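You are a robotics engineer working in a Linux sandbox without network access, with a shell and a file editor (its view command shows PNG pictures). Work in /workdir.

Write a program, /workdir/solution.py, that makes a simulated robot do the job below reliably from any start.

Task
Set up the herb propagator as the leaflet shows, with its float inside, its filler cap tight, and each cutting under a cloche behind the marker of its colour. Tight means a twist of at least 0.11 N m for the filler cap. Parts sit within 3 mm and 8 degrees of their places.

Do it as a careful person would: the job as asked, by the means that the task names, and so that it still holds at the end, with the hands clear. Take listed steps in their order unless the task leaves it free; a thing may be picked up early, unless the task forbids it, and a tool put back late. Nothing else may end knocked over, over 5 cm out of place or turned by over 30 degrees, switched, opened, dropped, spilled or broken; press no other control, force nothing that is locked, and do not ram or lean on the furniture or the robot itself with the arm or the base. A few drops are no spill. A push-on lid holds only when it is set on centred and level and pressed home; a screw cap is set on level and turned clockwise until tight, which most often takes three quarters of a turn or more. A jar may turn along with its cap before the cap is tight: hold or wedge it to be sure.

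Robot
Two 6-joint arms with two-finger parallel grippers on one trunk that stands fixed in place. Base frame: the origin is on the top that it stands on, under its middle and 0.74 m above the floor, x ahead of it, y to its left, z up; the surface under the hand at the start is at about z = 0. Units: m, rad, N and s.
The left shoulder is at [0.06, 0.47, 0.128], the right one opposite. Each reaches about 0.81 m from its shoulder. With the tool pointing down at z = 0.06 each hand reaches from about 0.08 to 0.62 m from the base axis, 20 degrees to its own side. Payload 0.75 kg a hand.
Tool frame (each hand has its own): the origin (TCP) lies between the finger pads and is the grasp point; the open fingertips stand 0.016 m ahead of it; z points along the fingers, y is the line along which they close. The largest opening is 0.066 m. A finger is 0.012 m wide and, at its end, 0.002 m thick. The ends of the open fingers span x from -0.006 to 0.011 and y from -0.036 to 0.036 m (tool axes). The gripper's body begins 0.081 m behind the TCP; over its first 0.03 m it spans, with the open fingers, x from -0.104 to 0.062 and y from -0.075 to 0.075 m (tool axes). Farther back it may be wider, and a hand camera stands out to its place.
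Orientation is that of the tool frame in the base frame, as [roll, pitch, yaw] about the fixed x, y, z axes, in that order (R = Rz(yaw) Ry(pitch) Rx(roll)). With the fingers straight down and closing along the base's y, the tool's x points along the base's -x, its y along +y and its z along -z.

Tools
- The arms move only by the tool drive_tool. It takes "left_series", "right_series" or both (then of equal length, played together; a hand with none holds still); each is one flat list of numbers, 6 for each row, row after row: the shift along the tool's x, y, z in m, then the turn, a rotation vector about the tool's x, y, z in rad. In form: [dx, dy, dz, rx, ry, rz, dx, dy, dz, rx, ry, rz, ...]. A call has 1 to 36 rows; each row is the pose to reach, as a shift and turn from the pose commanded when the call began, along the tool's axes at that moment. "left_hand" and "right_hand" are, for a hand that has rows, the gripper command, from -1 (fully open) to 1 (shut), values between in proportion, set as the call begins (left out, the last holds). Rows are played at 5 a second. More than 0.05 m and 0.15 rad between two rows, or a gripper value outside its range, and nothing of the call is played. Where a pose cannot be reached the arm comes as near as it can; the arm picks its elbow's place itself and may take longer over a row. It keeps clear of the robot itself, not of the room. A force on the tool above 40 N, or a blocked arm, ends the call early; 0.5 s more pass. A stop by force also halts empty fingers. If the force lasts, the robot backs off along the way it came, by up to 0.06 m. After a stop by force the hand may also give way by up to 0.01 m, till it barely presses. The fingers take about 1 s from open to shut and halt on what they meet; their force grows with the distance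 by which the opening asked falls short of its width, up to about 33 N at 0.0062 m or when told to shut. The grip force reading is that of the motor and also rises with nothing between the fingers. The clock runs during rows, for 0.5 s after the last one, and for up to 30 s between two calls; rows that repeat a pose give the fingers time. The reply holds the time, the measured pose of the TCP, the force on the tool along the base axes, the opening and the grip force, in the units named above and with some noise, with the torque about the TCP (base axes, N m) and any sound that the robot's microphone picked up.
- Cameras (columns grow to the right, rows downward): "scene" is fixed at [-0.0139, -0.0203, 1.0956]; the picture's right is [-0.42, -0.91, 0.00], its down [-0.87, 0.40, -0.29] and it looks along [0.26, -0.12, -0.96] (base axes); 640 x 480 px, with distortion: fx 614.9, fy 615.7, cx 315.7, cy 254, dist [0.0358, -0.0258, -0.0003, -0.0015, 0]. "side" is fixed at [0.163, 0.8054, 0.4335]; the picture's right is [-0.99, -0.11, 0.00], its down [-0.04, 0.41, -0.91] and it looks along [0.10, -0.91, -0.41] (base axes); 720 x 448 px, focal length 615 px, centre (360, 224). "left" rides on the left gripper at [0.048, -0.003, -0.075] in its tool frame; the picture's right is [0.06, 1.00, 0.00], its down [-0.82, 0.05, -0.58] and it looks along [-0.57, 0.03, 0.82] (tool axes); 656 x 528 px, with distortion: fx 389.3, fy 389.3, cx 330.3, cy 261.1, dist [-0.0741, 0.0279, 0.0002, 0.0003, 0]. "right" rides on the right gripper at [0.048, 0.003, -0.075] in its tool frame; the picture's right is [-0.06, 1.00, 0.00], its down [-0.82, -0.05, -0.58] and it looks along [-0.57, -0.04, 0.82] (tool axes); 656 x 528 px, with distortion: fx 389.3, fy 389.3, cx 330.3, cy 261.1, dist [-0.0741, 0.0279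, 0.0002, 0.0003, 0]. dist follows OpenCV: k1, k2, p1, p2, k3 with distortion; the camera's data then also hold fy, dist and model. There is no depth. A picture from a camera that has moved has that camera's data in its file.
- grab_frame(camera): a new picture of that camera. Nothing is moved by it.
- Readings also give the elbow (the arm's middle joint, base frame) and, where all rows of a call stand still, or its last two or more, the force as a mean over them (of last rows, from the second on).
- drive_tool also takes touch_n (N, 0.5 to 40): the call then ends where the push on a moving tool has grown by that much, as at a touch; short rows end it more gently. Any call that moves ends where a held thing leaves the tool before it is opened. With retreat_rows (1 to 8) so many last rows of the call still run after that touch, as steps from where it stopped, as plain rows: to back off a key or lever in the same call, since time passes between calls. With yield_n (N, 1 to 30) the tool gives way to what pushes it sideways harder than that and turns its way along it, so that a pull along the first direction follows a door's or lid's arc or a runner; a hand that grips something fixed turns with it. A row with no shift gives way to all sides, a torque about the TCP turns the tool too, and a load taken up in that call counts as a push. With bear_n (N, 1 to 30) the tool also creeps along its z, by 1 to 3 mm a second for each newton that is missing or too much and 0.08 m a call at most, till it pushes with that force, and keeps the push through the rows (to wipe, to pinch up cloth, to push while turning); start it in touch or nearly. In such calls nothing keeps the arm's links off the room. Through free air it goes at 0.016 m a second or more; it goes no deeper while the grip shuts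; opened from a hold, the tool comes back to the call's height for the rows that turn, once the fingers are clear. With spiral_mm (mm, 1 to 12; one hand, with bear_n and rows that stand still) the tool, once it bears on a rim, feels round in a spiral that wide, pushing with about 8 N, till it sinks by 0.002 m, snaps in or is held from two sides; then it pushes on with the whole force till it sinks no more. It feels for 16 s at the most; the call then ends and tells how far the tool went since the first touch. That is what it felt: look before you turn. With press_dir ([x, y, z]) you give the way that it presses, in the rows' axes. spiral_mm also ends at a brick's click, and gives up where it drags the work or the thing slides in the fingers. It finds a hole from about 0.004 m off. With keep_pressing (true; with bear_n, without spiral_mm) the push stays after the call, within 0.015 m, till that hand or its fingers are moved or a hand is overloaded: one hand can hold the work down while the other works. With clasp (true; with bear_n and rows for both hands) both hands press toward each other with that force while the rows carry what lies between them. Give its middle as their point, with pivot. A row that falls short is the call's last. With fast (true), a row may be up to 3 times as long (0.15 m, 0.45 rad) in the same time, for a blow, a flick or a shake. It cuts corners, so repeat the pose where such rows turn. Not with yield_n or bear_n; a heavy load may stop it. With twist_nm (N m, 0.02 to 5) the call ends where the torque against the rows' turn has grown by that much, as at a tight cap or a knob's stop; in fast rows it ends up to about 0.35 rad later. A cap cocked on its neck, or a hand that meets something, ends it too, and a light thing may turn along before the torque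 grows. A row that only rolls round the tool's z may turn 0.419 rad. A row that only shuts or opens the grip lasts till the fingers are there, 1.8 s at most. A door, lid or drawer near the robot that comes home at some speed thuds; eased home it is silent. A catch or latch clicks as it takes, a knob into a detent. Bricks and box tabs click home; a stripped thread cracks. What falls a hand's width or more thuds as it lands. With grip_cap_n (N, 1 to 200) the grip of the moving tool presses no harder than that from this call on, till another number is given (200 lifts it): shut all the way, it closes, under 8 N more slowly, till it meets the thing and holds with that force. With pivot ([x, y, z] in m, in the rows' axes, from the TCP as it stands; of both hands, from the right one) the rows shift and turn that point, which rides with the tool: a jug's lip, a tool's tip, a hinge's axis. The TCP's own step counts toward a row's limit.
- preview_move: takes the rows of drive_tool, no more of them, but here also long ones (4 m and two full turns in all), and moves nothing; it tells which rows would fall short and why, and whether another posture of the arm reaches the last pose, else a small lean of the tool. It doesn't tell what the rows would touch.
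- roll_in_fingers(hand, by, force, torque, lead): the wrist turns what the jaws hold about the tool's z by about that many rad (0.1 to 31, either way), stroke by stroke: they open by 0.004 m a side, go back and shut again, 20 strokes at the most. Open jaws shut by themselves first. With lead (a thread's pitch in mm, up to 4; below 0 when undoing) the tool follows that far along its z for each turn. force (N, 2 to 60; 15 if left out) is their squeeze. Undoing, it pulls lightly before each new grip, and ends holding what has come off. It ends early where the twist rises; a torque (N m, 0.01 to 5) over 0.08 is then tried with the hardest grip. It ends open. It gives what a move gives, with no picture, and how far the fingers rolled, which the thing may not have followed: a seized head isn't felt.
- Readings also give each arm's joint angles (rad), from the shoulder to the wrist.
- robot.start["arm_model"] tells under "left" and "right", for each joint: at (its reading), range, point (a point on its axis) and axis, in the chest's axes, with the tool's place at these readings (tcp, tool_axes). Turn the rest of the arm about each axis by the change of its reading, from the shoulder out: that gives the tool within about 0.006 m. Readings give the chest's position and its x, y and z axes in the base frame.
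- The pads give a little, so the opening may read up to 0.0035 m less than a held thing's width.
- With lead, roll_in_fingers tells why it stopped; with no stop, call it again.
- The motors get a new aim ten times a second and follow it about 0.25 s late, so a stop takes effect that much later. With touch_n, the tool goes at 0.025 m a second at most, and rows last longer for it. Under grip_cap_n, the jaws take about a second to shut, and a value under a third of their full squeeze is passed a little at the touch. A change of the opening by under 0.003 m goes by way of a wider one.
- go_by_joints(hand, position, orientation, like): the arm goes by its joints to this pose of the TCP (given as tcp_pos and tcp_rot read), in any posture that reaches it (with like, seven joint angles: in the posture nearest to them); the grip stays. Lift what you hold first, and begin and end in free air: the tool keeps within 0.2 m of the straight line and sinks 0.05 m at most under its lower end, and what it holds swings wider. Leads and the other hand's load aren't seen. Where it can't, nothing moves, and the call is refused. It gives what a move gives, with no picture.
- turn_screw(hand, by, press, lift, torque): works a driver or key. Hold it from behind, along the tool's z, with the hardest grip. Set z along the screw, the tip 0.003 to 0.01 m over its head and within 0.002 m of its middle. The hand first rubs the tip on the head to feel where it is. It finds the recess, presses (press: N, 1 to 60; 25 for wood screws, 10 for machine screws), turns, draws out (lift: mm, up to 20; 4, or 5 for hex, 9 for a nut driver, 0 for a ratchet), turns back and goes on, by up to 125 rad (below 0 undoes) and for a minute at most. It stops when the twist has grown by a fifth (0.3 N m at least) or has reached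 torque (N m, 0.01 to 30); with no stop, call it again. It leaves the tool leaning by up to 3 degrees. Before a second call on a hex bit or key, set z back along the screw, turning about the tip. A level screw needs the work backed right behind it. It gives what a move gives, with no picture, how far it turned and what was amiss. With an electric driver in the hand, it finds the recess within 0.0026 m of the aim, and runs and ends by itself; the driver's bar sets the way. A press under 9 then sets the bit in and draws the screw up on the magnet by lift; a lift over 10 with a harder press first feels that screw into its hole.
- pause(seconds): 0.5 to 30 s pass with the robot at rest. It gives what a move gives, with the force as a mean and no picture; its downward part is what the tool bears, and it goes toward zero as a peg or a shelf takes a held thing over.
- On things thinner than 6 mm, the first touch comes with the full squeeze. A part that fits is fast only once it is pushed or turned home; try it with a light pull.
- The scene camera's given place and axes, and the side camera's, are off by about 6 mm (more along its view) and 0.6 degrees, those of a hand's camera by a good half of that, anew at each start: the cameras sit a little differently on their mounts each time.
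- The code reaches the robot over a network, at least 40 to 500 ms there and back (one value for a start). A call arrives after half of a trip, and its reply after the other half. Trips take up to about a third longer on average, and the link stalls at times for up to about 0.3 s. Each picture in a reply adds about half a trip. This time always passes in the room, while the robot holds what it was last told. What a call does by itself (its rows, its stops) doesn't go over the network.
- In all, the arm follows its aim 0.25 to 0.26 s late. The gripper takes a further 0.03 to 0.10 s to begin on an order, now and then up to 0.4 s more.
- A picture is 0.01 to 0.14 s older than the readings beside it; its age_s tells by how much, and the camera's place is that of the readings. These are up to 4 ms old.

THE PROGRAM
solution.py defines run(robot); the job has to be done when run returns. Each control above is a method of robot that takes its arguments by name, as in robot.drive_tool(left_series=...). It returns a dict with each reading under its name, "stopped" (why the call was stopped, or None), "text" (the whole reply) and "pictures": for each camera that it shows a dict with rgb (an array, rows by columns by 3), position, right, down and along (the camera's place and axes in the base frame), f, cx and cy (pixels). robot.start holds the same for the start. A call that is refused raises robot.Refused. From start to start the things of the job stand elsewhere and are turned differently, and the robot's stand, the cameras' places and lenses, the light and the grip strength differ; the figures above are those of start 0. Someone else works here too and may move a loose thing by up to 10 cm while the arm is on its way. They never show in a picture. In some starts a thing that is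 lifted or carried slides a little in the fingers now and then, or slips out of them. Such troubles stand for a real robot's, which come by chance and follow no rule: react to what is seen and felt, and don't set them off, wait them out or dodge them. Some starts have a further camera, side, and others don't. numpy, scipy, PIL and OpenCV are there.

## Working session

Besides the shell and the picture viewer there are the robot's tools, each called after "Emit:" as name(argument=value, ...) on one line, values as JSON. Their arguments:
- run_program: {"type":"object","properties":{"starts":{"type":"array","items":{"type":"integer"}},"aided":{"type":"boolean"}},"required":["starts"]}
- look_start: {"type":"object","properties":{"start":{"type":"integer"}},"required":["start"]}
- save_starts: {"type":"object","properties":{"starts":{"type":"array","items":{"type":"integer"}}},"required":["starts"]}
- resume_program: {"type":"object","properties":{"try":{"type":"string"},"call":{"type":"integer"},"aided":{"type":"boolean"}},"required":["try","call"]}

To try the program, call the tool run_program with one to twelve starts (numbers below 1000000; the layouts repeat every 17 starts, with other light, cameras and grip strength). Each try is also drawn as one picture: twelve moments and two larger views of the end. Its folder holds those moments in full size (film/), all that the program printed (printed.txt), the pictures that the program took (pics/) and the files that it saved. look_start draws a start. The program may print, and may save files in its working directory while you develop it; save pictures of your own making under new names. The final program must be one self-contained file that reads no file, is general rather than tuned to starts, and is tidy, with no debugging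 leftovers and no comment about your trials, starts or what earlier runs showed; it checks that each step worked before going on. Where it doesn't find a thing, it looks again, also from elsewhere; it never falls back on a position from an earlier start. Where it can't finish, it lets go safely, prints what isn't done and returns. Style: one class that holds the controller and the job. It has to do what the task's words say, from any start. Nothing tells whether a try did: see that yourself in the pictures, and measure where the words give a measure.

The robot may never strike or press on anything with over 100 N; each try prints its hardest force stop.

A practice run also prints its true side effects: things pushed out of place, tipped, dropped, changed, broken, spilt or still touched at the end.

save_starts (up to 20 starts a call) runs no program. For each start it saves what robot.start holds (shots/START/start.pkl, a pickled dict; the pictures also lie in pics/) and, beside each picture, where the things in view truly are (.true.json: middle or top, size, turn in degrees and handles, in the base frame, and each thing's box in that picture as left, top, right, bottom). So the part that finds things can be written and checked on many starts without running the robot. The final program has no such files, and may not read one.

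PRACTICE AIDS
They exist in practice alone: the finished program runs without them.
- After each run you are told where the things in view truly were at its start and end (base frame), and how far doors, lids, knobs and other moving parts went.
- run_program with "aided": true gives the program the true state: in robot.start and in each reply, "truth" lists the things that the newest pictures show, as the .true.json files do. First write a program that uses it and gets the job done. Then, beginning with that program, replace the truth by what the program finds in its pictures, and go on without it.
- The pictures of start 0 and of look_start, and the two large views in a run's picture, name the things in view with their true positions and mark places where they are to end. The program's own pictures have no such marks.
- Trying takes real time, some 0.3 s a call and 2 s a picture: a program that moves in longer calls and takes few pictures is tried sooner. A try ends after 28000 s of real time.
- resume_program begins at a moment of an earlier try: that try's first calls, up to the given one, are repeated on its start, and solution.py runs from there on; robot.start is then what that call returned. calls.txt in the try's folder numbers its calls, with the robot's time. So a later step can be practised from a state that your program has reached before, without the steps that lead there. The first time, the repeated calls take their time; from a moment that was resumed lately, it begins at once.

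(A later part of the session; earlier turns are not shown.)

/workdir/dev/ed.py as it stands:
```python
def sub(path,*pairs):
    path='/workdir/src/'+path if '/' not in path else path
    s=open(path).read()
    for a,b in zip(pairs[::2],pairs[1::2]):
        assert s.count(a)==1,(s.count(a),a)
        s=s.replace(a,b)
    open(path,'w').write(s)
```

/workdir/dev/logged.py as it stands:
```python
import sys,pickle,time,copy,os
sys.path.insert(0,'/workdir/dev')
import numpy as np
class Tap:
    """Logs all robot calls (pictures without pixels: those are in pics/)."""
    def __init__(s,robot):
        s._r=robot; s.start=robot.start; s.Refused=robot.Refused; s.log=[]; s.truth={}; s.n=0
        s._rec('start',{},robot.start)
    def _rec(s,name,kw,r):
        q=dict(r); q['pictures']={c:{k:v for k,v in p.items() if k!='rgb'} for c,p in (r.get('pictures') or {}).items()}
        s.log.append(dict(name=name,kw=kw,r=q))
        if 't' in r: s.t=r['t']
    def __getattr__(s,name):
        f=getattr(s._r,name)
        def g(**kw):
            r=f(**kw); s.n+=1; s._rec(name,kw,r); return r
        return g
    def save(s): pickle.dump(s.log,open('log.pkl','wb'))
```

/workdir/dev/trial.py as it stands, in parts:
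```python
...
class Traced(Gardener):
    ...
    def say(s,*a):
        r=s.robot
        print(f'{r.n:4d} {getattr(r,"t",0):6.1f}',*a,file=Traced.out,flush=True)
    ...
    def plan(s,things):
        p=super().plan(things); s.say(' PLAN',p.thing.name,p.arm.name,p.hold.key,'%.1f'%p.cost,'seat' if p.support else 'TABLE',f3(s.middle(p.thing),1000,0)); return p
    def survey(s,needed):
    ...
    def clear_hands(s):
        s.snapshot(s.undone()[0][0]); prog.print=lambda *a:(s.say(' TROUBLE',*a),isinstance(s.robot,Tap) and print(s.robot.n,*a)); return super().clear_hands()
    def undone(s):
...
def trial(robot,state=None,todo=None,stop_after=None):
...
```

```bash
cd /workdir/dev && python - <<'EOF'
from ed import sub
sub('/workdir/dev/trial.py',"p.arm.name,p.hold.key,","p.arm.name,getattr(p.hold,'key','HELD'),",
"prog.print=lambda *a:(s.say(' TROUBLE',*a),isinstance(s.robot,Tap) and print(s.robot.n,*a))","prog.print=lambda *a:(s.say(' TROUBLE',*a),isinstance(s.robot,Tap) and 'Setback' not in a[0] and print(a[0][:50]))")
EOF
cat > sum.sh <<'EOF'
#!/bin/bash
# sum.sh NNN : setbacks of all tries of a run
for d in /workdir/runs/$1_*; do echo "${d##*/}: $(grep TROUBLE $d/trace.txt | sed -E 's/^ *([0-9]+) .*TROUBLE (Setback: )?(the )?/\1 /' | cut -c1-${2:-70} | head -${3:-12} | tr '\n' '|')"; done
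EOF
chmod +x sum.sh; cat ../solution.py
```

```text
import sys; sys.path.insert(0,'/workdir/dev')
from trial import *
def run(robot):
    trial(robot)
```

Emit:
run_program(starts=[2,11], aided=true)

```text
start 2: the program ran to its end; ended at 1021 s after 913 calls; force stops 0; side effects: none; picture: runs/020_start2/film.png
truly, at the start (base frame, m): stoneware trough middle [0.293, 0.148, 0.031], turned -10.0 degrees; level float middle [0.235, 0.466, 0.048], turned -90.0 degrees; pot deck middle [0.43, 0.469, 0.029], turned 91.0 degrees; net pot middle [0.1, -0.154, 0.024], turned 139.0 degrees; basil cutting middle [0.327, -0.254, 0.047], turned -92.0 degrees; basil marker middle [0.24, -0.171, 0.034], turned -92.0 degrees; cloche middle [0.265, 0.394, 0.051], turned -90.0 degrees; net pot middle [0.549, -0.243, 0.024], turned 22.0 degrees; sage cutting middle [0.332, -0.095, 0.047], turned -92.0 degrees; sage marker middle [0.237, -0.246, 0.034], turned -92.0 degrees; cloche middle [0.226, 0.301, 0.051], turned -90.0 degrees; net pot middle [0.144, -0.05, 0.021], turned -132.0 degrees; oregano cutting middle [0.31, -0.18, 0.047], turned -68.0 degrees; oregano marker middle [0.242, -0.096, 0.034], turned -92.0 degrees; cloche middle [0.314, 0.307, 0.051], turned -90.0 degrees; filler cap middle [0.295, 0.467, 0.016], turned -90.0 degrees
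truly, at the end (base frame, m): stoneware trough middle [0.294, 0.147, 0.031], turned -9.0 degrees; level float middle [0.326, 0.11, 0.046], turned -142.0 degrees; pot deck middle [0.294, 0.146, 0.072], turned -9.0 degrees; net pot middle [0.223, 0.176, 0.056], turned 158.0 degrees; basil cutting middle [0.222, 0.176, 0.091], turned -21.0 degrees; basil marker middle [0.214, 0.12, 0.094], turned -9.0 degrees; cloche middle [0.223, 0.177, 0.111], turned -133.0 degrees; net pot middle [0.297, 0.164, 0.056], turned 7.0 degrees; sage cutting middle [0.298, 0.165, 0.091], turned -75.0 degrees; sage marker middle [0.287, 0.106, 0.094], turned -10.0 degrees; cloche middle [0.297, 0.165, 0.111], turned -93.0 degrees; net pot middle [0.371, 0.152, 0.056], turned -119.0 degrees; oregano cutting middle [0.371, 0.152, 0.091], turned 151.0 degrees; oregano marker middle [0.361, 0.093, 0.094], turned -9.0 degrees; cloche middle [0.371, 0.152, 0.111], turned -105.0 degrees; filler cap middle [0.252, 0.118, 0.085], turned -5.0 degrees
The propagator is set up.
GRADE all within 2 mm
time 1021 calls 913 cpu 116

start 11: the program ran to its end; ended at 1187 s after 893 calls; force stops 0; side effects: none; picture: runs/020_start11/film.png
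truly, at the start (base frame, m): stoneware trough middle [0.32, 0.04, 0.031], turned -84.0 degrees; level float middle [0.173, 0.414, 0.048], turned -86.0 degrees; pot deck middle [0.353, 0.339, 0.034], turned -86.0 degrees; net pot middle [0.093, -0.244, 0.021], turned 96.0 degrees; basil cutting middle [0.285, -0.32, 0.047], turned -90.0 degrees; basil marker middle [0.195, -0.24, 0.034], turned -90.0 degrees; cloche middle [0.189, 0.337, 0.051], turned 8.0 degrees; net pot middle [0.145, -0.036, 0.024], turned 139.0 degrees; sage cutting middle [0.285, -0.16, 0.047], turned -90.0 degrees; sage marker middle [0.195, -0.315, 0.034], turned -90.0 degrees; cloche middle [0.173, 0.248, 0.051], turned -86.0 degrees; net pot middle [0.277, -0.429, 0.021], turned -34.0 degrees; oregano cutting middle [0.285, -0.24, 0.047], turned -90.0 degrees; oregano marker middle [0.195, -0.165, 0.034], turned -90.0 degrees; cloche middle [0.261, 0.259, 0.051], turned -86.0 degrees; filler cap middle [0.233, 0.417, 0.016], turned -86.0 degrees
truly, at the end (base frame, m): stoneware trough middle [0.321, 0.04, 0.031], turned -84.0 degrees; level float middle [0.295, -0.001, 0.046], turned -40.0 degrees; pot deck middle [0.321, 0.04, 0.072], turned -84.0 degrees; net pot middle [0.34, 0.042, 0.056], turned 71.0 degrees; basil cutting middle [0.331, 0.117, 0.091], turned -92.0 degrees; basil marker middle [0.273, 0.111, 0.094], turned -85.0 degrees; cloche middle [0.339, 0.043, 0.111], turned 5.0 degrees; net pot middle [0.332, 0.116, 0.056], turned -138.0 degrees; sage cutting middle [0.339, 0.042, 0.091], turned -49.0 degrees; sage marker middle [0.281, 0.037, 0.094], turned -84.0 degrees; cloche middle [0.331, 0.117, 0.111], turned -70.0 degrees; net pot middle [0.346, -0.033, 0.056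], turned 170.0 degrees; oregano cutting middle [0.347, -0.033, 0.091], turned -93.0 degrees; oregano marker middle [0.289, -0.038, 0.094], turned -84.0 degrees; cloche middle [0.347, -0.032, 0.111], turned -99.0 degrees; filler cap middle [0.283, 0.074, 0.085], turned -164.0 degrees
The propagator is set up.
GRADE all within 2 mm
time 1187 calls 893 cpu 144
```

```bash
cd /workdir && ls && cat solution.py && cat build.sh && wc -l src/* && dev/sum.sh 020
```

```text
build.sh
dev
pics
runs
shots
solution.py
src
start0
tmp
import sys; sys.path.insert(0,'/workdir/dev')
from trial import *
def run(robot):
    trial(robot)
#!/bin/bash
cd /workdir && cat src/?_*.py > dev/prog.py
  269 src/a_geometry.py
  167 src/b_models.py
  315 src/c_vision.py
   67 src/d_reach.py
  249 src/e_filter.py
  177 src/f_motion.py
  115 src/g_plan.py
  357 src/h_job.py
 1716 total
020_start11: 59 left arm would fall short.|63 left arm would fall short.|67 left arm would fall short.|71 left arm would fall short.|75 left arm would fall short.|79 left arm would fall short.|96 left arm's move was cut short (stopped in row 3 (left hand): the he|153 left arm's move was cut short (stopped in row 1 (left hand): the h|892 The propagator is set up.|
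020_start2: 448 yellow cutting doesn't go into its place.|474 yellow cutting doesn't sit right.|510 yellow cutting doesn't go into its place.|534 yellow cutting doesn't go into its place.|607 red cutting doesn't go into its place.|912 The propagator is set up.|
```

```bash
cd /workdir && cat src/f_motion.py src/g_plan.py src/h_job.py
```

```text
    # ------------------------------------------------------------ moving

    def call(self, control, **arguments):
        reply = getattr(self.robot, control)(**arguments)
        for arm in self.arms:
            self.read_arm(arm, reply)
        return reply

    @staticmethod
    def joints_for(arm, tool):
        return inverse(arm.side, invert(arm.holder.pose) @ tool) - arm.offsets

    def command_anew(self, arm, joints):
        """Sends the arm to an absolute pose, from which later rows can be counted."""
        tool = forward(arm.side, joints)
        self.call("go_by_joints", hand=arm.name, position=tool[:3, 3].tolist(),
                  orientation=Rotation.from_matrix(tool[:3, :3]).as_euler("xyz").tolist(),
                  like=np.insert(joints, 2, 0).tolist())
        arm.command = joints

    def relax(self):
        """Commands both arms to where they are, which ends any strain and makes their commands known."""
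        for arm in self.arms:
            with contextlib.suppress(self.robot.Refused):
                self.command_anew(arm, arm.joints - joint_loads(arm.joints)[0])

    def play(self, arm, commands, opening=None, **options):
        """Plays a path through joint commands; if it is cut short, tells why."""
        rows = []
        for first, last in zip([arm.command, *commands], commands):
            tools = [forward(arm.side, joints) for joints in np.linspace(first, last, 9)]
            pace = max(max(norm(step[:3]) / 0.04, norm(step[3:]) / 0.13) for step in map(between, tools, tools[1:]))
            rows += list(np.linspace(first, last, int(8 * pace) + 2)[1:])
        if opening is not None:
            options[f"{arm.name}_hand"] = float(np.clip(1 - 2 * opening / FULL_OPENING, -1, 1))
        for start in range(0, len(rows), 36):
            origin, batch = forward(arm.side, arm.command), rows[start:start + 36]
            series = np.ravel([between(origin, forward(arm.side, row)) for row in batch]).tolist()
            reply = self.call("drive_tool", **{f"{arm.name}_series": series}, **options)
            arm.command = batch[-1]
            if reply["stopped"] or "out of reach" in reply["text"]:
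                arm.command = arm.joints
                self.relax()
                return reply["stopped"] or "out of reach"
        return None

    def drive(self, arm, commands, opening=None, **options):
        if reason := self.play(arm, commands, opening, **options):
            raise RuntimeError(f"the {arm.name} arm's move was cut short ({reason.split(';')[0]})")
        if self.has_dropped(arm):
            raise RuntimeError(f"the {arm.load.name} slipped out of the fingers")

    @staticmethod
    def has_dropped(arm):
        return arm.load is not None and arm.opening < 0.6 * arm.grasp

    def ensure_reach(self, arm, *tools):
        origin = forward(arm.side, arm.command)
        rows = [between(origin, forward(arm.side, self.joints_for(arm, tool))) for tool in tools]
        if "fall short" in self.robot.preview_move(**{f"{arm.name}_series": np.ravel(rows).tolist()})["text"]:
            raise RuntimeError(f"the {arm.name} arm would fall short")

    def set_fingers(self, arm, opening, **options):
        self.drive(arm, [arm.command], opening, **options)

    def step(self, arm, tool):
        """A short straight move that leads each joint by its sag and its friction."""
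        wanted = self.joints_for(arm, tool)
        if joint_room(wanted) < -0.03:
            raise RuntimeError(f"the {arm.name} arm is at the end of its reach")
        sag, friction = joint_loads(wanted)
        change, strain = wanted - arm.joints, arm.command + joint_loads(arm.joints)[0] - arm.joints
        lead = np.sign(change) * np.clip(np.sign(change) * strain, 0.8 * friction, 1.5 * friction + 0.003)
        command = np.where(np.abs(change) > 0.0005, wanted + lead - sag, arm.command)
        start = self.where(arm)
        way = between(start, tool)
        between_ends = np.linspace(0, 1, int(norm(way[:3]) / 0.015) + 2)[1:]
        self.drive(arm, [self.joints_for(arm, start @ from_twist(way * part_)) + command - wanted
                         for part_ in between_ends])

    def settle(self, arm, tool, tolerance=0.6 * MM):
        """Corrects the hand's pose. Its height, in which the joints stick most, matters least."""
        point = arm.load.pose[:3, 3] if arm.load else FINGERTIP * MM * Z
        for _ in range(5):
            miss = (carry(self.where(arm), point) - carry(tool, point)) * (1, 1, 0.25)
            skew = norm(between(self.where(arm), tool)[3:])
            if np.hypot(norm(miss), 0.05 * skew) < tolerance or arm.force[2] > FIRM_TOUCH:
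                return
            self.step(arm, tool)

    def obstacles(self, arm, without=()):
        return np.vstack([carry(pose, shape.skin) for shape, pose in self.bodies(None, [arm, arm.load, *without])])

    @staticmethod
    def clearance(arm, joints, opening, obstacles, load=None):
        """How near the hand, the forearm and a load come to the table or the obstacles."""
        _, wrist, tool = arm.holder.pose @ arm_frames(arm.side, joints + arm.offsets)
        near = obstacles[(np.abs(obstacles - wrist[:3, 3]) < (0.4 if load else 0.3)).all(1)]
        points = carry(invert(tool), near)
        close = points[(np.abs(points - (-0.02, 0, -0.1)) < (0.12, 0.11, 0.16)).all(1)]
        folded = np.c_[close[:, 0], np.abs(close[:, 1]) - opening / 2, close[:, 2]]
        gaps = [distance_to(FINGER, folded), distance_to(HAND_BODY, close) - 3 * MM,
                distance_to(LINK.solids, carry(invert(wrist), near)) - 8 * MM,
                carry(tool, HAND_CORNERS)[:, 2].min() - 11 * MM, body_room(tool) / 2 + 8 * MM]
        if load:
            gaps.append(distance_to([load.box], carry(invert(load.pose), points)))
        return min(gaps)

    def travel(self, arm, end, opening=None):
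        """Swings the arm to a posture, over all that is in the way."""
        start, obstacles = arm.joints, self.obstacles(arm)
        widest = max(arm.opening, opening or 0)
        ends = [(forward(arm.side, joints)[:3, 3], self.clearance(arm, joints, widest, obstacles, arm.load))
                for joints in (start, end)]

        def margin(joints):
            at = forward(arm.side, joints)[:3, 3]
            needed = min(0.025, *[gap - 2 * MM + 0.25 * norm(at - point) for point, gap in ends])
            return self.clearance(arm, joints, widest, obstacles, arm.load) - needed

        routes = []
        for rise in (0, 0.1, 0.2, 0.35, 0.55):
            lift = rise * np.array([0, -1, 0, 0, 0, 0])
            route = [start, start + lift, end + lift, end] if rise else [start, end]
            worst = min(margin(joints) for first, last in zip(route, route[1:])
                        for joints in np.linspace(first, last, int(np.abs(last - first) @ JOINT_LEVERS / 0.025) + 2))
            routes.append((worst, route))
            if worst >= 0:
                break
        worst, route = max(routes, key=lambda entry: entry[0])
        if worst < -0.015:
            raise RuntimeError(f"the {arm.name} arm finds no clear way")
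        sag, friction = joint_loads(end)
        heading = np.where(end != route[-2], end - route[-2], end - start)
        command = end - sag + np.clip(3 * heading, -0.8 * friction, 0.8 * friction)
        self.drive(arm, [joints - joint_loads(joints)[0] for joints in route[1:-1]] + [command] * 2, opening)

    def park(self, *arms):
        for arm in arms:
            if np.abs(arm.joints - arm.home)[:3].max() > 0.1:
                self.travel(arm, arm.home)

    def other(self, arm):
        return self.arms[arm is self.arms[0]]

    def inspect(self, point, distance, arms, thing=None, slant=20 * DEG):
        """Looks at a point with a hand camera, from a side that hasn't been tried lately."""
        choices = []
        for arm, yaw, lean in itertools.product(arms, np.arange(0, 360, 20) * DEG, np.arange(-60, 46, 15) * DEG):
            tool = turn("z", yaw) @ turn("y", np.pi + lean)
            sight = tool[:3, :3] @ SIGHT_LINE
            eye = point - distance * sight
            tool[:3, 3] = eye - tool[:3, :3] @ arm.camera.pose[:3, 3]
            joints = self.joints_for(arm, tool)
            if joint_room(joints) > 0.1:
                stale = sum(np.exp(-(norm(tool[:3, 3] - old[:3, 3]) / distance) ** 2 * 4
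                                   - norm(between(tool, old)[3:]) ** 2) for old in self.vantages[-4:])
                effort = 0.25 * np.abs(joints - arm.joints).max() + 0.3 * abs(lean)
                choices.append([2 * stale + effort + 1.5 * abs(angle_between(sight, -Z) - slant), arm, tool, joints])
        obstacles, best = {arm.name: self.obstacles(arm) for arm in arms}, [np.inf]
        for cost, arm, tool, joints in sorted(choices, key=lambda choice: choice[0]):
            if cost < best[0] and self.clearance(arm, joints, FULL_OPENING, obstacles[arm.name], arm.load) > 0.025:
                cost += 3 * self.hidden_share(thing, tool @ arm.camera.pose, arm) if thing else 0
                best = min(best, [cost, arm, tool, joints], key=lambda choice: choice[0])
        if best[0] == np.inf:
            return Record(shows=lambda _: False)
        _, arm, tool, joints = best
        self.vantages.append(tool)
        self.travel(arm, joints, None if arm.load else FULL_OPENING)
        return self.look(arm.camera, thing)

    def hidden_share(self, thing, camera, arm):
        points = carry(invert(camera) @ self.where(thing), thing.shape.skin[::len(thing.shape.skin) // 60])
        depth = cast([(shape, invert(camera) @ pose) for shape, pose in self.bodies(None, [thing, arm])],
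                     spots_of(points))[0]
        return np.mean(depth < points[:, 2] - 2 * MM)

    # ------------------------------------------------------------ planning

    def seats(self, thing):
        """What a part is to sit on, and its poses there, each with a cost."""
        if thing.kind == "float":
            return self.trough, [(shift(*np.r_[WELL, 5.5] * MM), 0)]
        if thing.kind == "deck":
            return self.trough, [(shift(z=DECK_TOP), 0)]
        if thing.kind == "cap":
            return self.deck, [(shift(*np.multiply(NECK, MM), height), 0) for height in (CAP_LOOSE, CAP_TIGHT)]
        if thing.kind == "marker":
            seat = shift(STATIONS[thing.colour] * MM, MARKER_ROW * MM)
            return self.deck, [(seat, 0), (seat @ turn("z", np.pi), 1.5)]
        taken = [other.pose[0, 3] for other in self.all_of(thing.kind) if other.installed and other is not thing]
        free = [x * MM for colour, x in STATIONS.items()
                if thing.colour in (None, colour) and all(abs(x * MM - other) > 0.03 for other in taken)]
        depth = {"pot": 36.3, "cutting": 14, "cloche": 0}[thing.kind]
        return self.deck, [(shift(x, POT_ROW * MM, -depth * MM), 0) for x in free]

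    def stances(self, thing, pose, rise):
        """The cheapest stance for each arm and kind of hold in which a thing at a pose is held and lifted."""
        built = [other for other in self.things if other.installed and other is not thing]
        loose = self.obstacles(self.arms[0], [thing, *built, *self.arms])
        firm = np.vstack([carry(pose, thing.shape.skin)] + [carry(self.where(one), one.shape.skin) for one in built])
        local, obstacles = carry(invert(pose), firm), []
        for grip_ in thing.grips:
            away = norm(local - np.array(grip_.at) * MM, axis=1)
            touchable = (away < grip_.width / 2 + 0.012) | ((away < 0.06) & (local[:, 2] < grip_.floor * MM))
            obstacles.append(np.vstack([loose, firm[~touchable]]))
        floor, options = carry(pose, thing.shape.skin)[:, 2].min(), []
        for hold, arm in itertools.product(holds_of(thing, pose), self.arms):
            tool = pose @ hold.pose
            postures = [self.joints_for(arm, tool)]
            least, slope = 0.02 if hold.grace else 0.06, abs(tool[2, 1])
            lowest = carry(tool, FINGER[0].hull)[:, 2].min() - slope * (hold.grip.width + FINGER_PLAY) / 2
            if joint_room(postures[0]) < least or lowest < floor:
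                continue
            postures += [self.joints_for(arm, tool @ shift(z=-LOOK_BACK)), self.joints_for(arm, shift(z=rise) @ tool)]
            room = min(map(joint_room, postures))
            if room >= least:
                cost = (hold.grip.cost / 2 + 0.8 * angle_between(tool[:3, 2], -Z) ** 2 + ramp(room, 0.35, 0.06)
                        + slope ** 2 + 0.03 * abs(postures[0][5]) + 1.5 * sum(kinship(tool, old) for old in self.failed_stances))
                options.append(Record(cost=cost, arm=arm, hold=hold, pose=pose, postures=postures))
        best = {}
        for option in sorted(options, key=cost_of):
            key = option.arm.name, *option.hold.key
            if key in best and best[key].cost <= option.cost:
                continue
            gap = min(self.clearance(option.arm, joints, option.hold.grip.width + FINGER_PLAY, obstacles[key[1]])
                      for joints in option.postures[:2])
            option.cost += 2.5 * ramp(gap, 0.02, MM) ** 2
            if gap > (-3 * MM if option.hold.grace else MM):
                best[key] = min(option, best.get(key, option), key=cost_of)
        return best

    @staticmethod
    def carries(thing, picks, places, support=None, extra=0.0):
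        """The ways to take a thing in one of some stances and to put it down in one of the others."""
        for key in picks.keys() & places.keys():
            pick, place = picks[key], places[key]
            if place.hold.grip.final or not support:
                yield Record(cost=pick.cost + place.cost + extra, thing=thing, arm=pick.arm, hold=pick.hold,
                             support=support, goal=place.pose @ turn("z", place.hold.bearing - pick.hold.bearing))

    def picks(self, thing):
        if thing.hold:
            key = thing.holder.name, thing.hold.key[0], "held", 0
            return {key: Record(cost=0.0, arm=thing.holder, hold=Record(bearing=0.0))}
        return self.stances(thing, self.where(thing), self.lift_of(thing))

    def free_spots(self, thing):
        """Open places on the bare table, the handiest first."""
        others = self.obstacles(self.arms[0], [thing, *self.arms])
        spots = np.array(list(itertools.product(np.arange(0.08, 0.58, 0.02), np.arange(-0.56, 0.57, 0.02))))
        room = cKDTree(others[others[:, 2] < 0.15, :2]).query(spots)[0]
        usable = (room > thing.shape.radius + 0.02) & (cKDTree(self.boards[:, :2]).query(spots)[0] > 0.055)
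        reach = norm(np.abs(spots) - shoulder(1)[:2], axis=1)
        merit = 6 * np.minimum(room, 0.13) - 2 * np.abs(reach - 0.35) - 0.5 * norm(spots - self.middle(thing)[:2], axis=1)
        while usable.any():
            spot = spots[np.argmax(np.where(usable, merit, -np.inf))]
            usable &= norm(spots - spot, axis=1) > 0.12
            yield spot

    def plan(self, things):
< truncated lines 262-345 >
... 0, 1), np.cross(held[:3, :3] @ hold.pose[:3, 1], Y)])
        self.assume(thing, arm, squared @ shift(*-pinch) @ held, MM, 0.025)
        arm.load, thing.hold, thing.carried = thing, hold, True
        self.step(arm, shift(z=lift) @ self.where(arm))
        arm.engaged = False
        self.look(arm.camera, thing)

    def deliver(self, arm, support, goal):
        """Lowers the load to a pose, which goes with its support's, and lets go of it if it has got there."""
        thing, seat = arm.load, invert(self.where(support)) @ goal

        def above(height):
            return shift(z=height) @ self.where(support) @ seat @ invert(thing.pose)

        def centre(height, tolerance):
            self.look(arm.camera, thing)
            if support and not support.confirmed:
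                raise RuntimeError(f"the {support.name} isn't where it was")
            arm.engaged = True
            self.settle(arm, above(height), tolerance)

        self.travel(arm, self.joints_for(arm, above(thing.halts[0] + HOVER)))
        self.ensure_reach(arm, above(-2 * MM))
        for _ in range(2):
            centre(thing.halts[0], 0.8 * MM)
        for halt in thing.halts[1:]:
            if support and self.advance(arm, above(halt + MM)) < 2 * MM:
                centre(halt, 0.5 * MM)
        left = self.advance(arm, above(-1.5 * MM))
        self.loosen(thing, 0.5 * MM, min(0.05, MM / thing.shape.radius))
        self.look(arm.camera, thing)
        if support and (left > thing.drop + 2 * MM or angle_between(self.where(thing)[:3, 2], Z) > 7 * DEG):
            self.loosen(thing, 2 * MM, 0.05)
            raise RuntimeError(f"the {thing.name} doesn't go into its place")
        self.hand_over(thing, support)
        self.loosen(thing, 1.5 * MM, min(0.05, 2 * MM / thing.shape.radius))
        self.let_go(arm)

    def let_go(self, arm):
        arm.load.hold = arm.load = None
        self.set_fingers(arm, arm.opening + FINGER_PLAY)
        self.back_off(arm)

    def back_off(self, arm):
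        """Draws the hand straight back, or its load up. What it has touched may have shifted the deck a little."""
        arm.engaged = False
        self.loosen(self.deck, [0.4 * MM, 0.4 * MM, 0], [0, 0, 0.004])
        way = (arm.load.halts[0] + HOVER) * Z if arm.load else -LOOK_BACK * self.where(arm)[:3, 2]
        for share in (1, 0.5):
            tool = shift(*share * way) @ self.where(arm)
            if joint_room(self.joints_for(arm, tool)) > 0:
                self.step(arm, tool)
                break

    def misfit(self, thing):
        """How far a part is from its seat, as a share of what is allowed."""
        support, seats = self.seats(thing)
        pose, shares = self.relative(support, thing)[0], []
        for seat, _ in seats:
            off = carry(pose, thing.shape.middle) - carry(seat, thing.shape.middle)
            off[2] -= np.clip(off[2], -2.5 * MM, MM)
            turned = angle_between(pose[:3, 2], Z) if thing.round else norm(between(seat, pose)[3:])
            shares.append(max(norm(off) / (3 * MM), turned / (8 * DEG)))
        return min(shares)

    def verify(self, thing, arm, allowed=1.0):
        """Measures a part in its seat, from further sides while there is doubt."""
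        thing.installed = False
        sightings = self.look(arm.camera, thing).shows(thing)
        for _ in range(3):
            if sightings >= 2 and not allowed - 0.3 < self.misfit(thing) < allowed + 1:
                break
            view = self.inspect(self.middle(thing), 0.13 + thing.shape.radius, [arm], thing, 35 * DEG)
            sightings += view.shows(thing)
        if not sightings:
            self.lose(thing)
            raise RuntimeError(f"the {thing.name} doesn't show in its place")
        if self.misfit(thing) > allowed:
            raise RuntimeError(f"the {thing.name} doesn't sit right")
        thing.installed = True

    def lose(self, thing):
        self.hand_over(thing, None)
        thing.found = thing.confirmed = thing.installed = False

    def note_fall(self, thing):
        """A part that slipped out over its seat is looked for there first."""
        support, seats = self.seats(thing)
        fallen = self.relative(support, thing)[0]
        self.lose(thing)
        for seat, _ in seats[::-1]:
            if norm((fallen - seat)[:2, 3]) < 0.015:
                self.assume(thing, support, seat, 3 * MM, min(0.1, 3 * MM / thing.shape.radius))
                thing.found = True

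    def clear_hands(self):
        """After a mishap: sees what is still held and draws the hands away."""
        self.relax()
        for arm in self.arms:
            if self.has_dropped(arm):
                self.note_fall(arm.load)
                arm.load.hold = arm.load = None
            if arm.engaged:
                self.back_off(arm)

    # ------------------------------------------------------------ the job

    def nearest_arm(self, point):
        arm = min(self.arms, key=lambda arm: norm(point - shoulder(arm.side)))
        self.park(self.other(arm))
        return arm

    def survey(self, needed):
        """Looks about until the needed things, and all that are in doubt, have been seen twice alike."""
        places, tries = [None, *SEARCH_SPOTS, None], []
        while True:
            doubtful = [thing for thing in self.things if thing.found and not thing.confirmed
                        and thing.kind != "leaflet" and tries.count(id(thing)) < 4]
            if doubtful:
                thing = min(doubtful, key=lambda thing: (thing is not self.trough, -self.middle(thing)[1]))
                tries.append(id(thing))
                point = self.middle(thing)
                self.inspect(point, 0.2 + thing.shape.radius, [self.nearest_arm(point)], thing)
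            elif all(thing.found for thing in needed) or not places:
                return
            elif (place := places.pop(0)) is None:
                self.park(*self.arms)
                self.look(self.scene)
            else:
                self.inspect(np.r_[place, 0.02], 0.34, [self.nearest_arm(np.r_[place, 0])])

    def study(self, arm, thing, count):
        """Looks at a large part from several sides, which pins down both the part and the arm's errors."""
        self.park(self.other(arm))
        for number in range(count):
            self.inspect(self.middle(thing), 0.26, [arm], thing, (15 + number % 2 * 15) * DEG)
        arm.gauged = True

    def note_board(self, board):
        """Finds a board from the parts that stand as they were packed, and enters its holders as obstacles."""
        packed, seen = np.transpose([(complex(x, y) * MM, complex(*self.where(thing)[:2, 3]))
                                     for kind, x, y in board.packed for thing in self.all_of(kind)])
        guesses = []
        for i, j in itertools.combinations(range(len(seen)), 2):
            yaw = np.angle(seen[j] - seen[i]) - np.angle(packed[j] - packed[i])
            origins = seen - packed * np.exp(1j * yaw)
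            votes = ramp(np.abs(origins - origins[i]), 0.025, 0).sum()
            guesses.append((votes, shift(origins[i].real, origins[i].imag) @ turn("z", yaw)))
        pose = max(guesses, key=first_of)[1]
        self.fixtures.append((board.holders, pose))
        self.boards = np.vstack([self.boards, carry(pose, board.ground.skin)])
        return pose

    def prepare(self):
        self.survey(self.things)
        for thing in (self.trough, self.deck):
            if not thing.found:
                raise RuntimeError(f"the {thing.name} isn't to be seen")
        arm = self.nearest_arm(self.middle(self.deck))
        self.study(arm, self.deck, 3)
        self.study(arm, self.trough, 2)
        if not self.trough.confirmed or self.trough.well_votes < WELL_VOTES / 2:
            raise RuntimeError("the trough's well doesn't show")
        tray, _ = map(self.note_board, BOARDS)
        for marker in self.all_of("marker"):
            if marker.pose[:3, 1] @ tray[:3, 1] < -0.5:
                self.assume(marker, None, marker.pose @ turn("z", np.pi), 2 * MM, 0.03)
        self.prepared = self.trough.installed = True

    def install(self, waiting):
        """Carries one of the waiting parts to its place, or to where it can be gripped better."""
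        waiting = [thing for thing in waiting if thing.hold] or waiting
        self.survey([self.trough, self.deck, *waiting])
        if not any(thing.found for thing in waiting):
            raise RuntimeError(f"the {waiting[0].name} isn't to be seen")
        plan = self.plan([thing for thing in waiting if thing.found])
        arm, thing = plan.arm, plan.thing
        if not arm.gauged:
            self.study(arm, self.deck, 4)
        if not thing.hold:
            with self.trying(self.where(thing) @ plan.hold.pose):
                self.fetch(arm, thing, plan.hold)
        with self.trying(plan.goal @ invert(thing.pose)):
            self.deliver(arm, plan.support, plan.goal)
        if not plan.support:
            thing.confirmed = False
            return
        thing.placings += 1
        self.verify(thing, arm, min(1.0, 0.5 + 0.1 * thing.placings) if thing.kind == "cloche" else 1.0)
        if thing is self.deck:
            self.hand_over(self.deck, None)
            self.hand_over(self.trough, self.deck)

    def roll_range(self, arm):
        """How far the last joint lets the hand roll freely round the cap, against and with the clock."""
        obstacles, ends = self.obstacles(arm, [self.cap, self.deck]), []
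        for notch in np.outer([0.2, -0.2], arm.side * ROLL):
            joints = arm.joints
            for _ in range(8):
                if joint_room(joints + notch) > 0.05 and self.clearance(arm, joints + notch, arm.opening, obstacles) > 0.01:
                    joints = joints + notch
            ends.append(joints[5])
        return ends

    def screw(self, arm, hold, angle):
        """Turns the cap stroke by stroke, centring the hand each time; tells whether the twist stopped it twice."""
        cap, goal, stops = self.cap, self.cap_turned + angle, 0
        start, end = self.roll_range(arm)[::1 if angle > 0 else -1]
        for _ in range(20):
            self.drive(arm, [arm.command + (start - arm.command[5]) * ROLL])
            self.look(arm.camera, cap)
            tool = self.where(cap) @ hold.pose
            self.settle(arm, tool @ turn("z", between(tool, self.where(arm))[5]))
            self.set_fingers(arm, 0, grip_cap_n=26)
            before = arm.joints
            sunk = shift(z=arm.side * (end - start) * CAP_LEAD) @ self.where(arm)
            stroke = self.joints_for(arm, sunk) - before + (end - start) * ROLL
            reason = self.play(arm, [arm.command + stroke], twist_nm=CAP_TWIST if angle > 0 else 2 * CAP_TWIST)
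            turned = arm.side * (before[5] - arm.joints[5])
            self.set_fingers(arm, hold.grip.width + FINGER_PLAY)
            self.cap_turned += turned
            cap.pose[2, 3] = np.clip(cap.pose[2, 3] - turned * CAP_LEAD, CAP_TIGHT, CAP_LOOSE)
            self.loosen(cap, [0, 0, MM], 0.01)
            self.loosen(self.deck, [MM, MM, 0], [0, 0, 0.01])
            stops = stops + 1 if reason else 0
            if stops == 2 or (goal - self.cap_turned) * angle <= 0:
                break
        return stops == 2

    def tighten(self):
        """Screws the cap down till the twist rises. If it doesn't come down, it is undone and set on anew."""
        cap = self.cap
        self.survey([self.deck])
        stances = [stance for stance in self.stances(cap, self.where(cap), 0).values() if stance.hold.key[1] == 0]
        if not stances:
            raise RuntimeError("no hand can turn the cap")
        stance = min(stances, key=lambda stance: stance.cost - 0.5 * stance.arm.gauged)
        arm = stance.arm
        if not arm.gauged:
            self.study(arm, self.deck, 4)
        with self.trying(self.where(cap) @ stance.hold.pose):
            self.close_in(arm, cap, stance.hold)
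            stopped = self.screw(arm, stance.hold, 6 * np.pi)
        self.back_off(arm)
        for _ in range(2):
            self.inspect(self.middle(cap), 0.15, [arm], cap, 45 * DEG)
        if cap.pose[2, 3] > (CAP_LOOSE + CAP_TIGHT) / 2:
            self.close_in(arm, cap, stance.hold)
            self.screw(arm, stance.hold, -self.cap_turned - 1)
            self.cap_turned, cap.installed = 0.0, False
            raise RuntimeError("the cap doesn't come down on its thread")
        if not stopped:
            raise RuntimeError("the cap isn't tight yet")
        self.cap_tight = True

    def check_over(self):
        """Measures once more the parts that later work could have disturbed."""
        for thing in self.all_of("cloche") + self.all_of("marker"):
            arm = self.nearest_arm(self.middle(self.deck))
            self.loosen(thing, [MM, MM, 0.3 * MM], 0.01)
            view = self.inspect(self.middle(thing), 0.13 + thing.shape.radius, [arm], thing, 30 * DEG)
            if not view.shows(thing) or self.misfit(thing) > 0.8:
                self.verify(thing, arm, 0.9 if thing.kind == "cloche" else 1.0)
        self.checked = True

    def undone(self):
        """What is still to do, in the leaflet's order, as pairs of a description and a step."""
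        steps = [] if self.prepared else [("find the parts", self.prepare)]
        for kind in ORDER:
            waiting = [thing for thing in self.all_of(kind) if not thing.installed]
            steps += [(f"put the {thing.name} in", functools.partial(self.install, waiting)) for thing in waiting]
            if kind == "cap" and not self.cap_tight:
                steps.append(("tighten the cap", self.tighten))
        return steps if self.checked else steps + [("check it all over", self.check_over)]

    def stand_down(self, arm):
        """Sets down what the hand still holds on whatever is under it, and takes the hand away."""
        with contextlib.suppress(RuntimeError, self.robot.Refused):
            if arm.load:
                self.advance(arm, shift(z=-self.where(arm)[2, 3]) @ self.where(arm))
        with contextlib.suppress(RuntimeError, self.robot.Refused):
            if arm.load:
                self.let_go(arm)
            elif arm.engaged:
                self.back_off(arm)
            self.park(arm)

    def work(self):
        for arm in self.arms:
            self.command_anew(arm, arm.home)
        attempts = collections.Counter()
        while (steps := self.undone()) and attempts[len(steps)] < ATTEMPTS:
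            attempts[len(steps)] += 1
            try:
                self.clear_hands()
                steps[0][1]()
            except (RuntimeError, self.robot.Refused) as trouble:
                print(f"Setback: {trouble}.")
        for arm in self.arms:
            self.stand_down(arm)
        print(f"Not done: {', '.join(text for text, _ in steps)}." if steps else "The propagator is set up.")


def run(robot):
    Gardener(robot).work()
```

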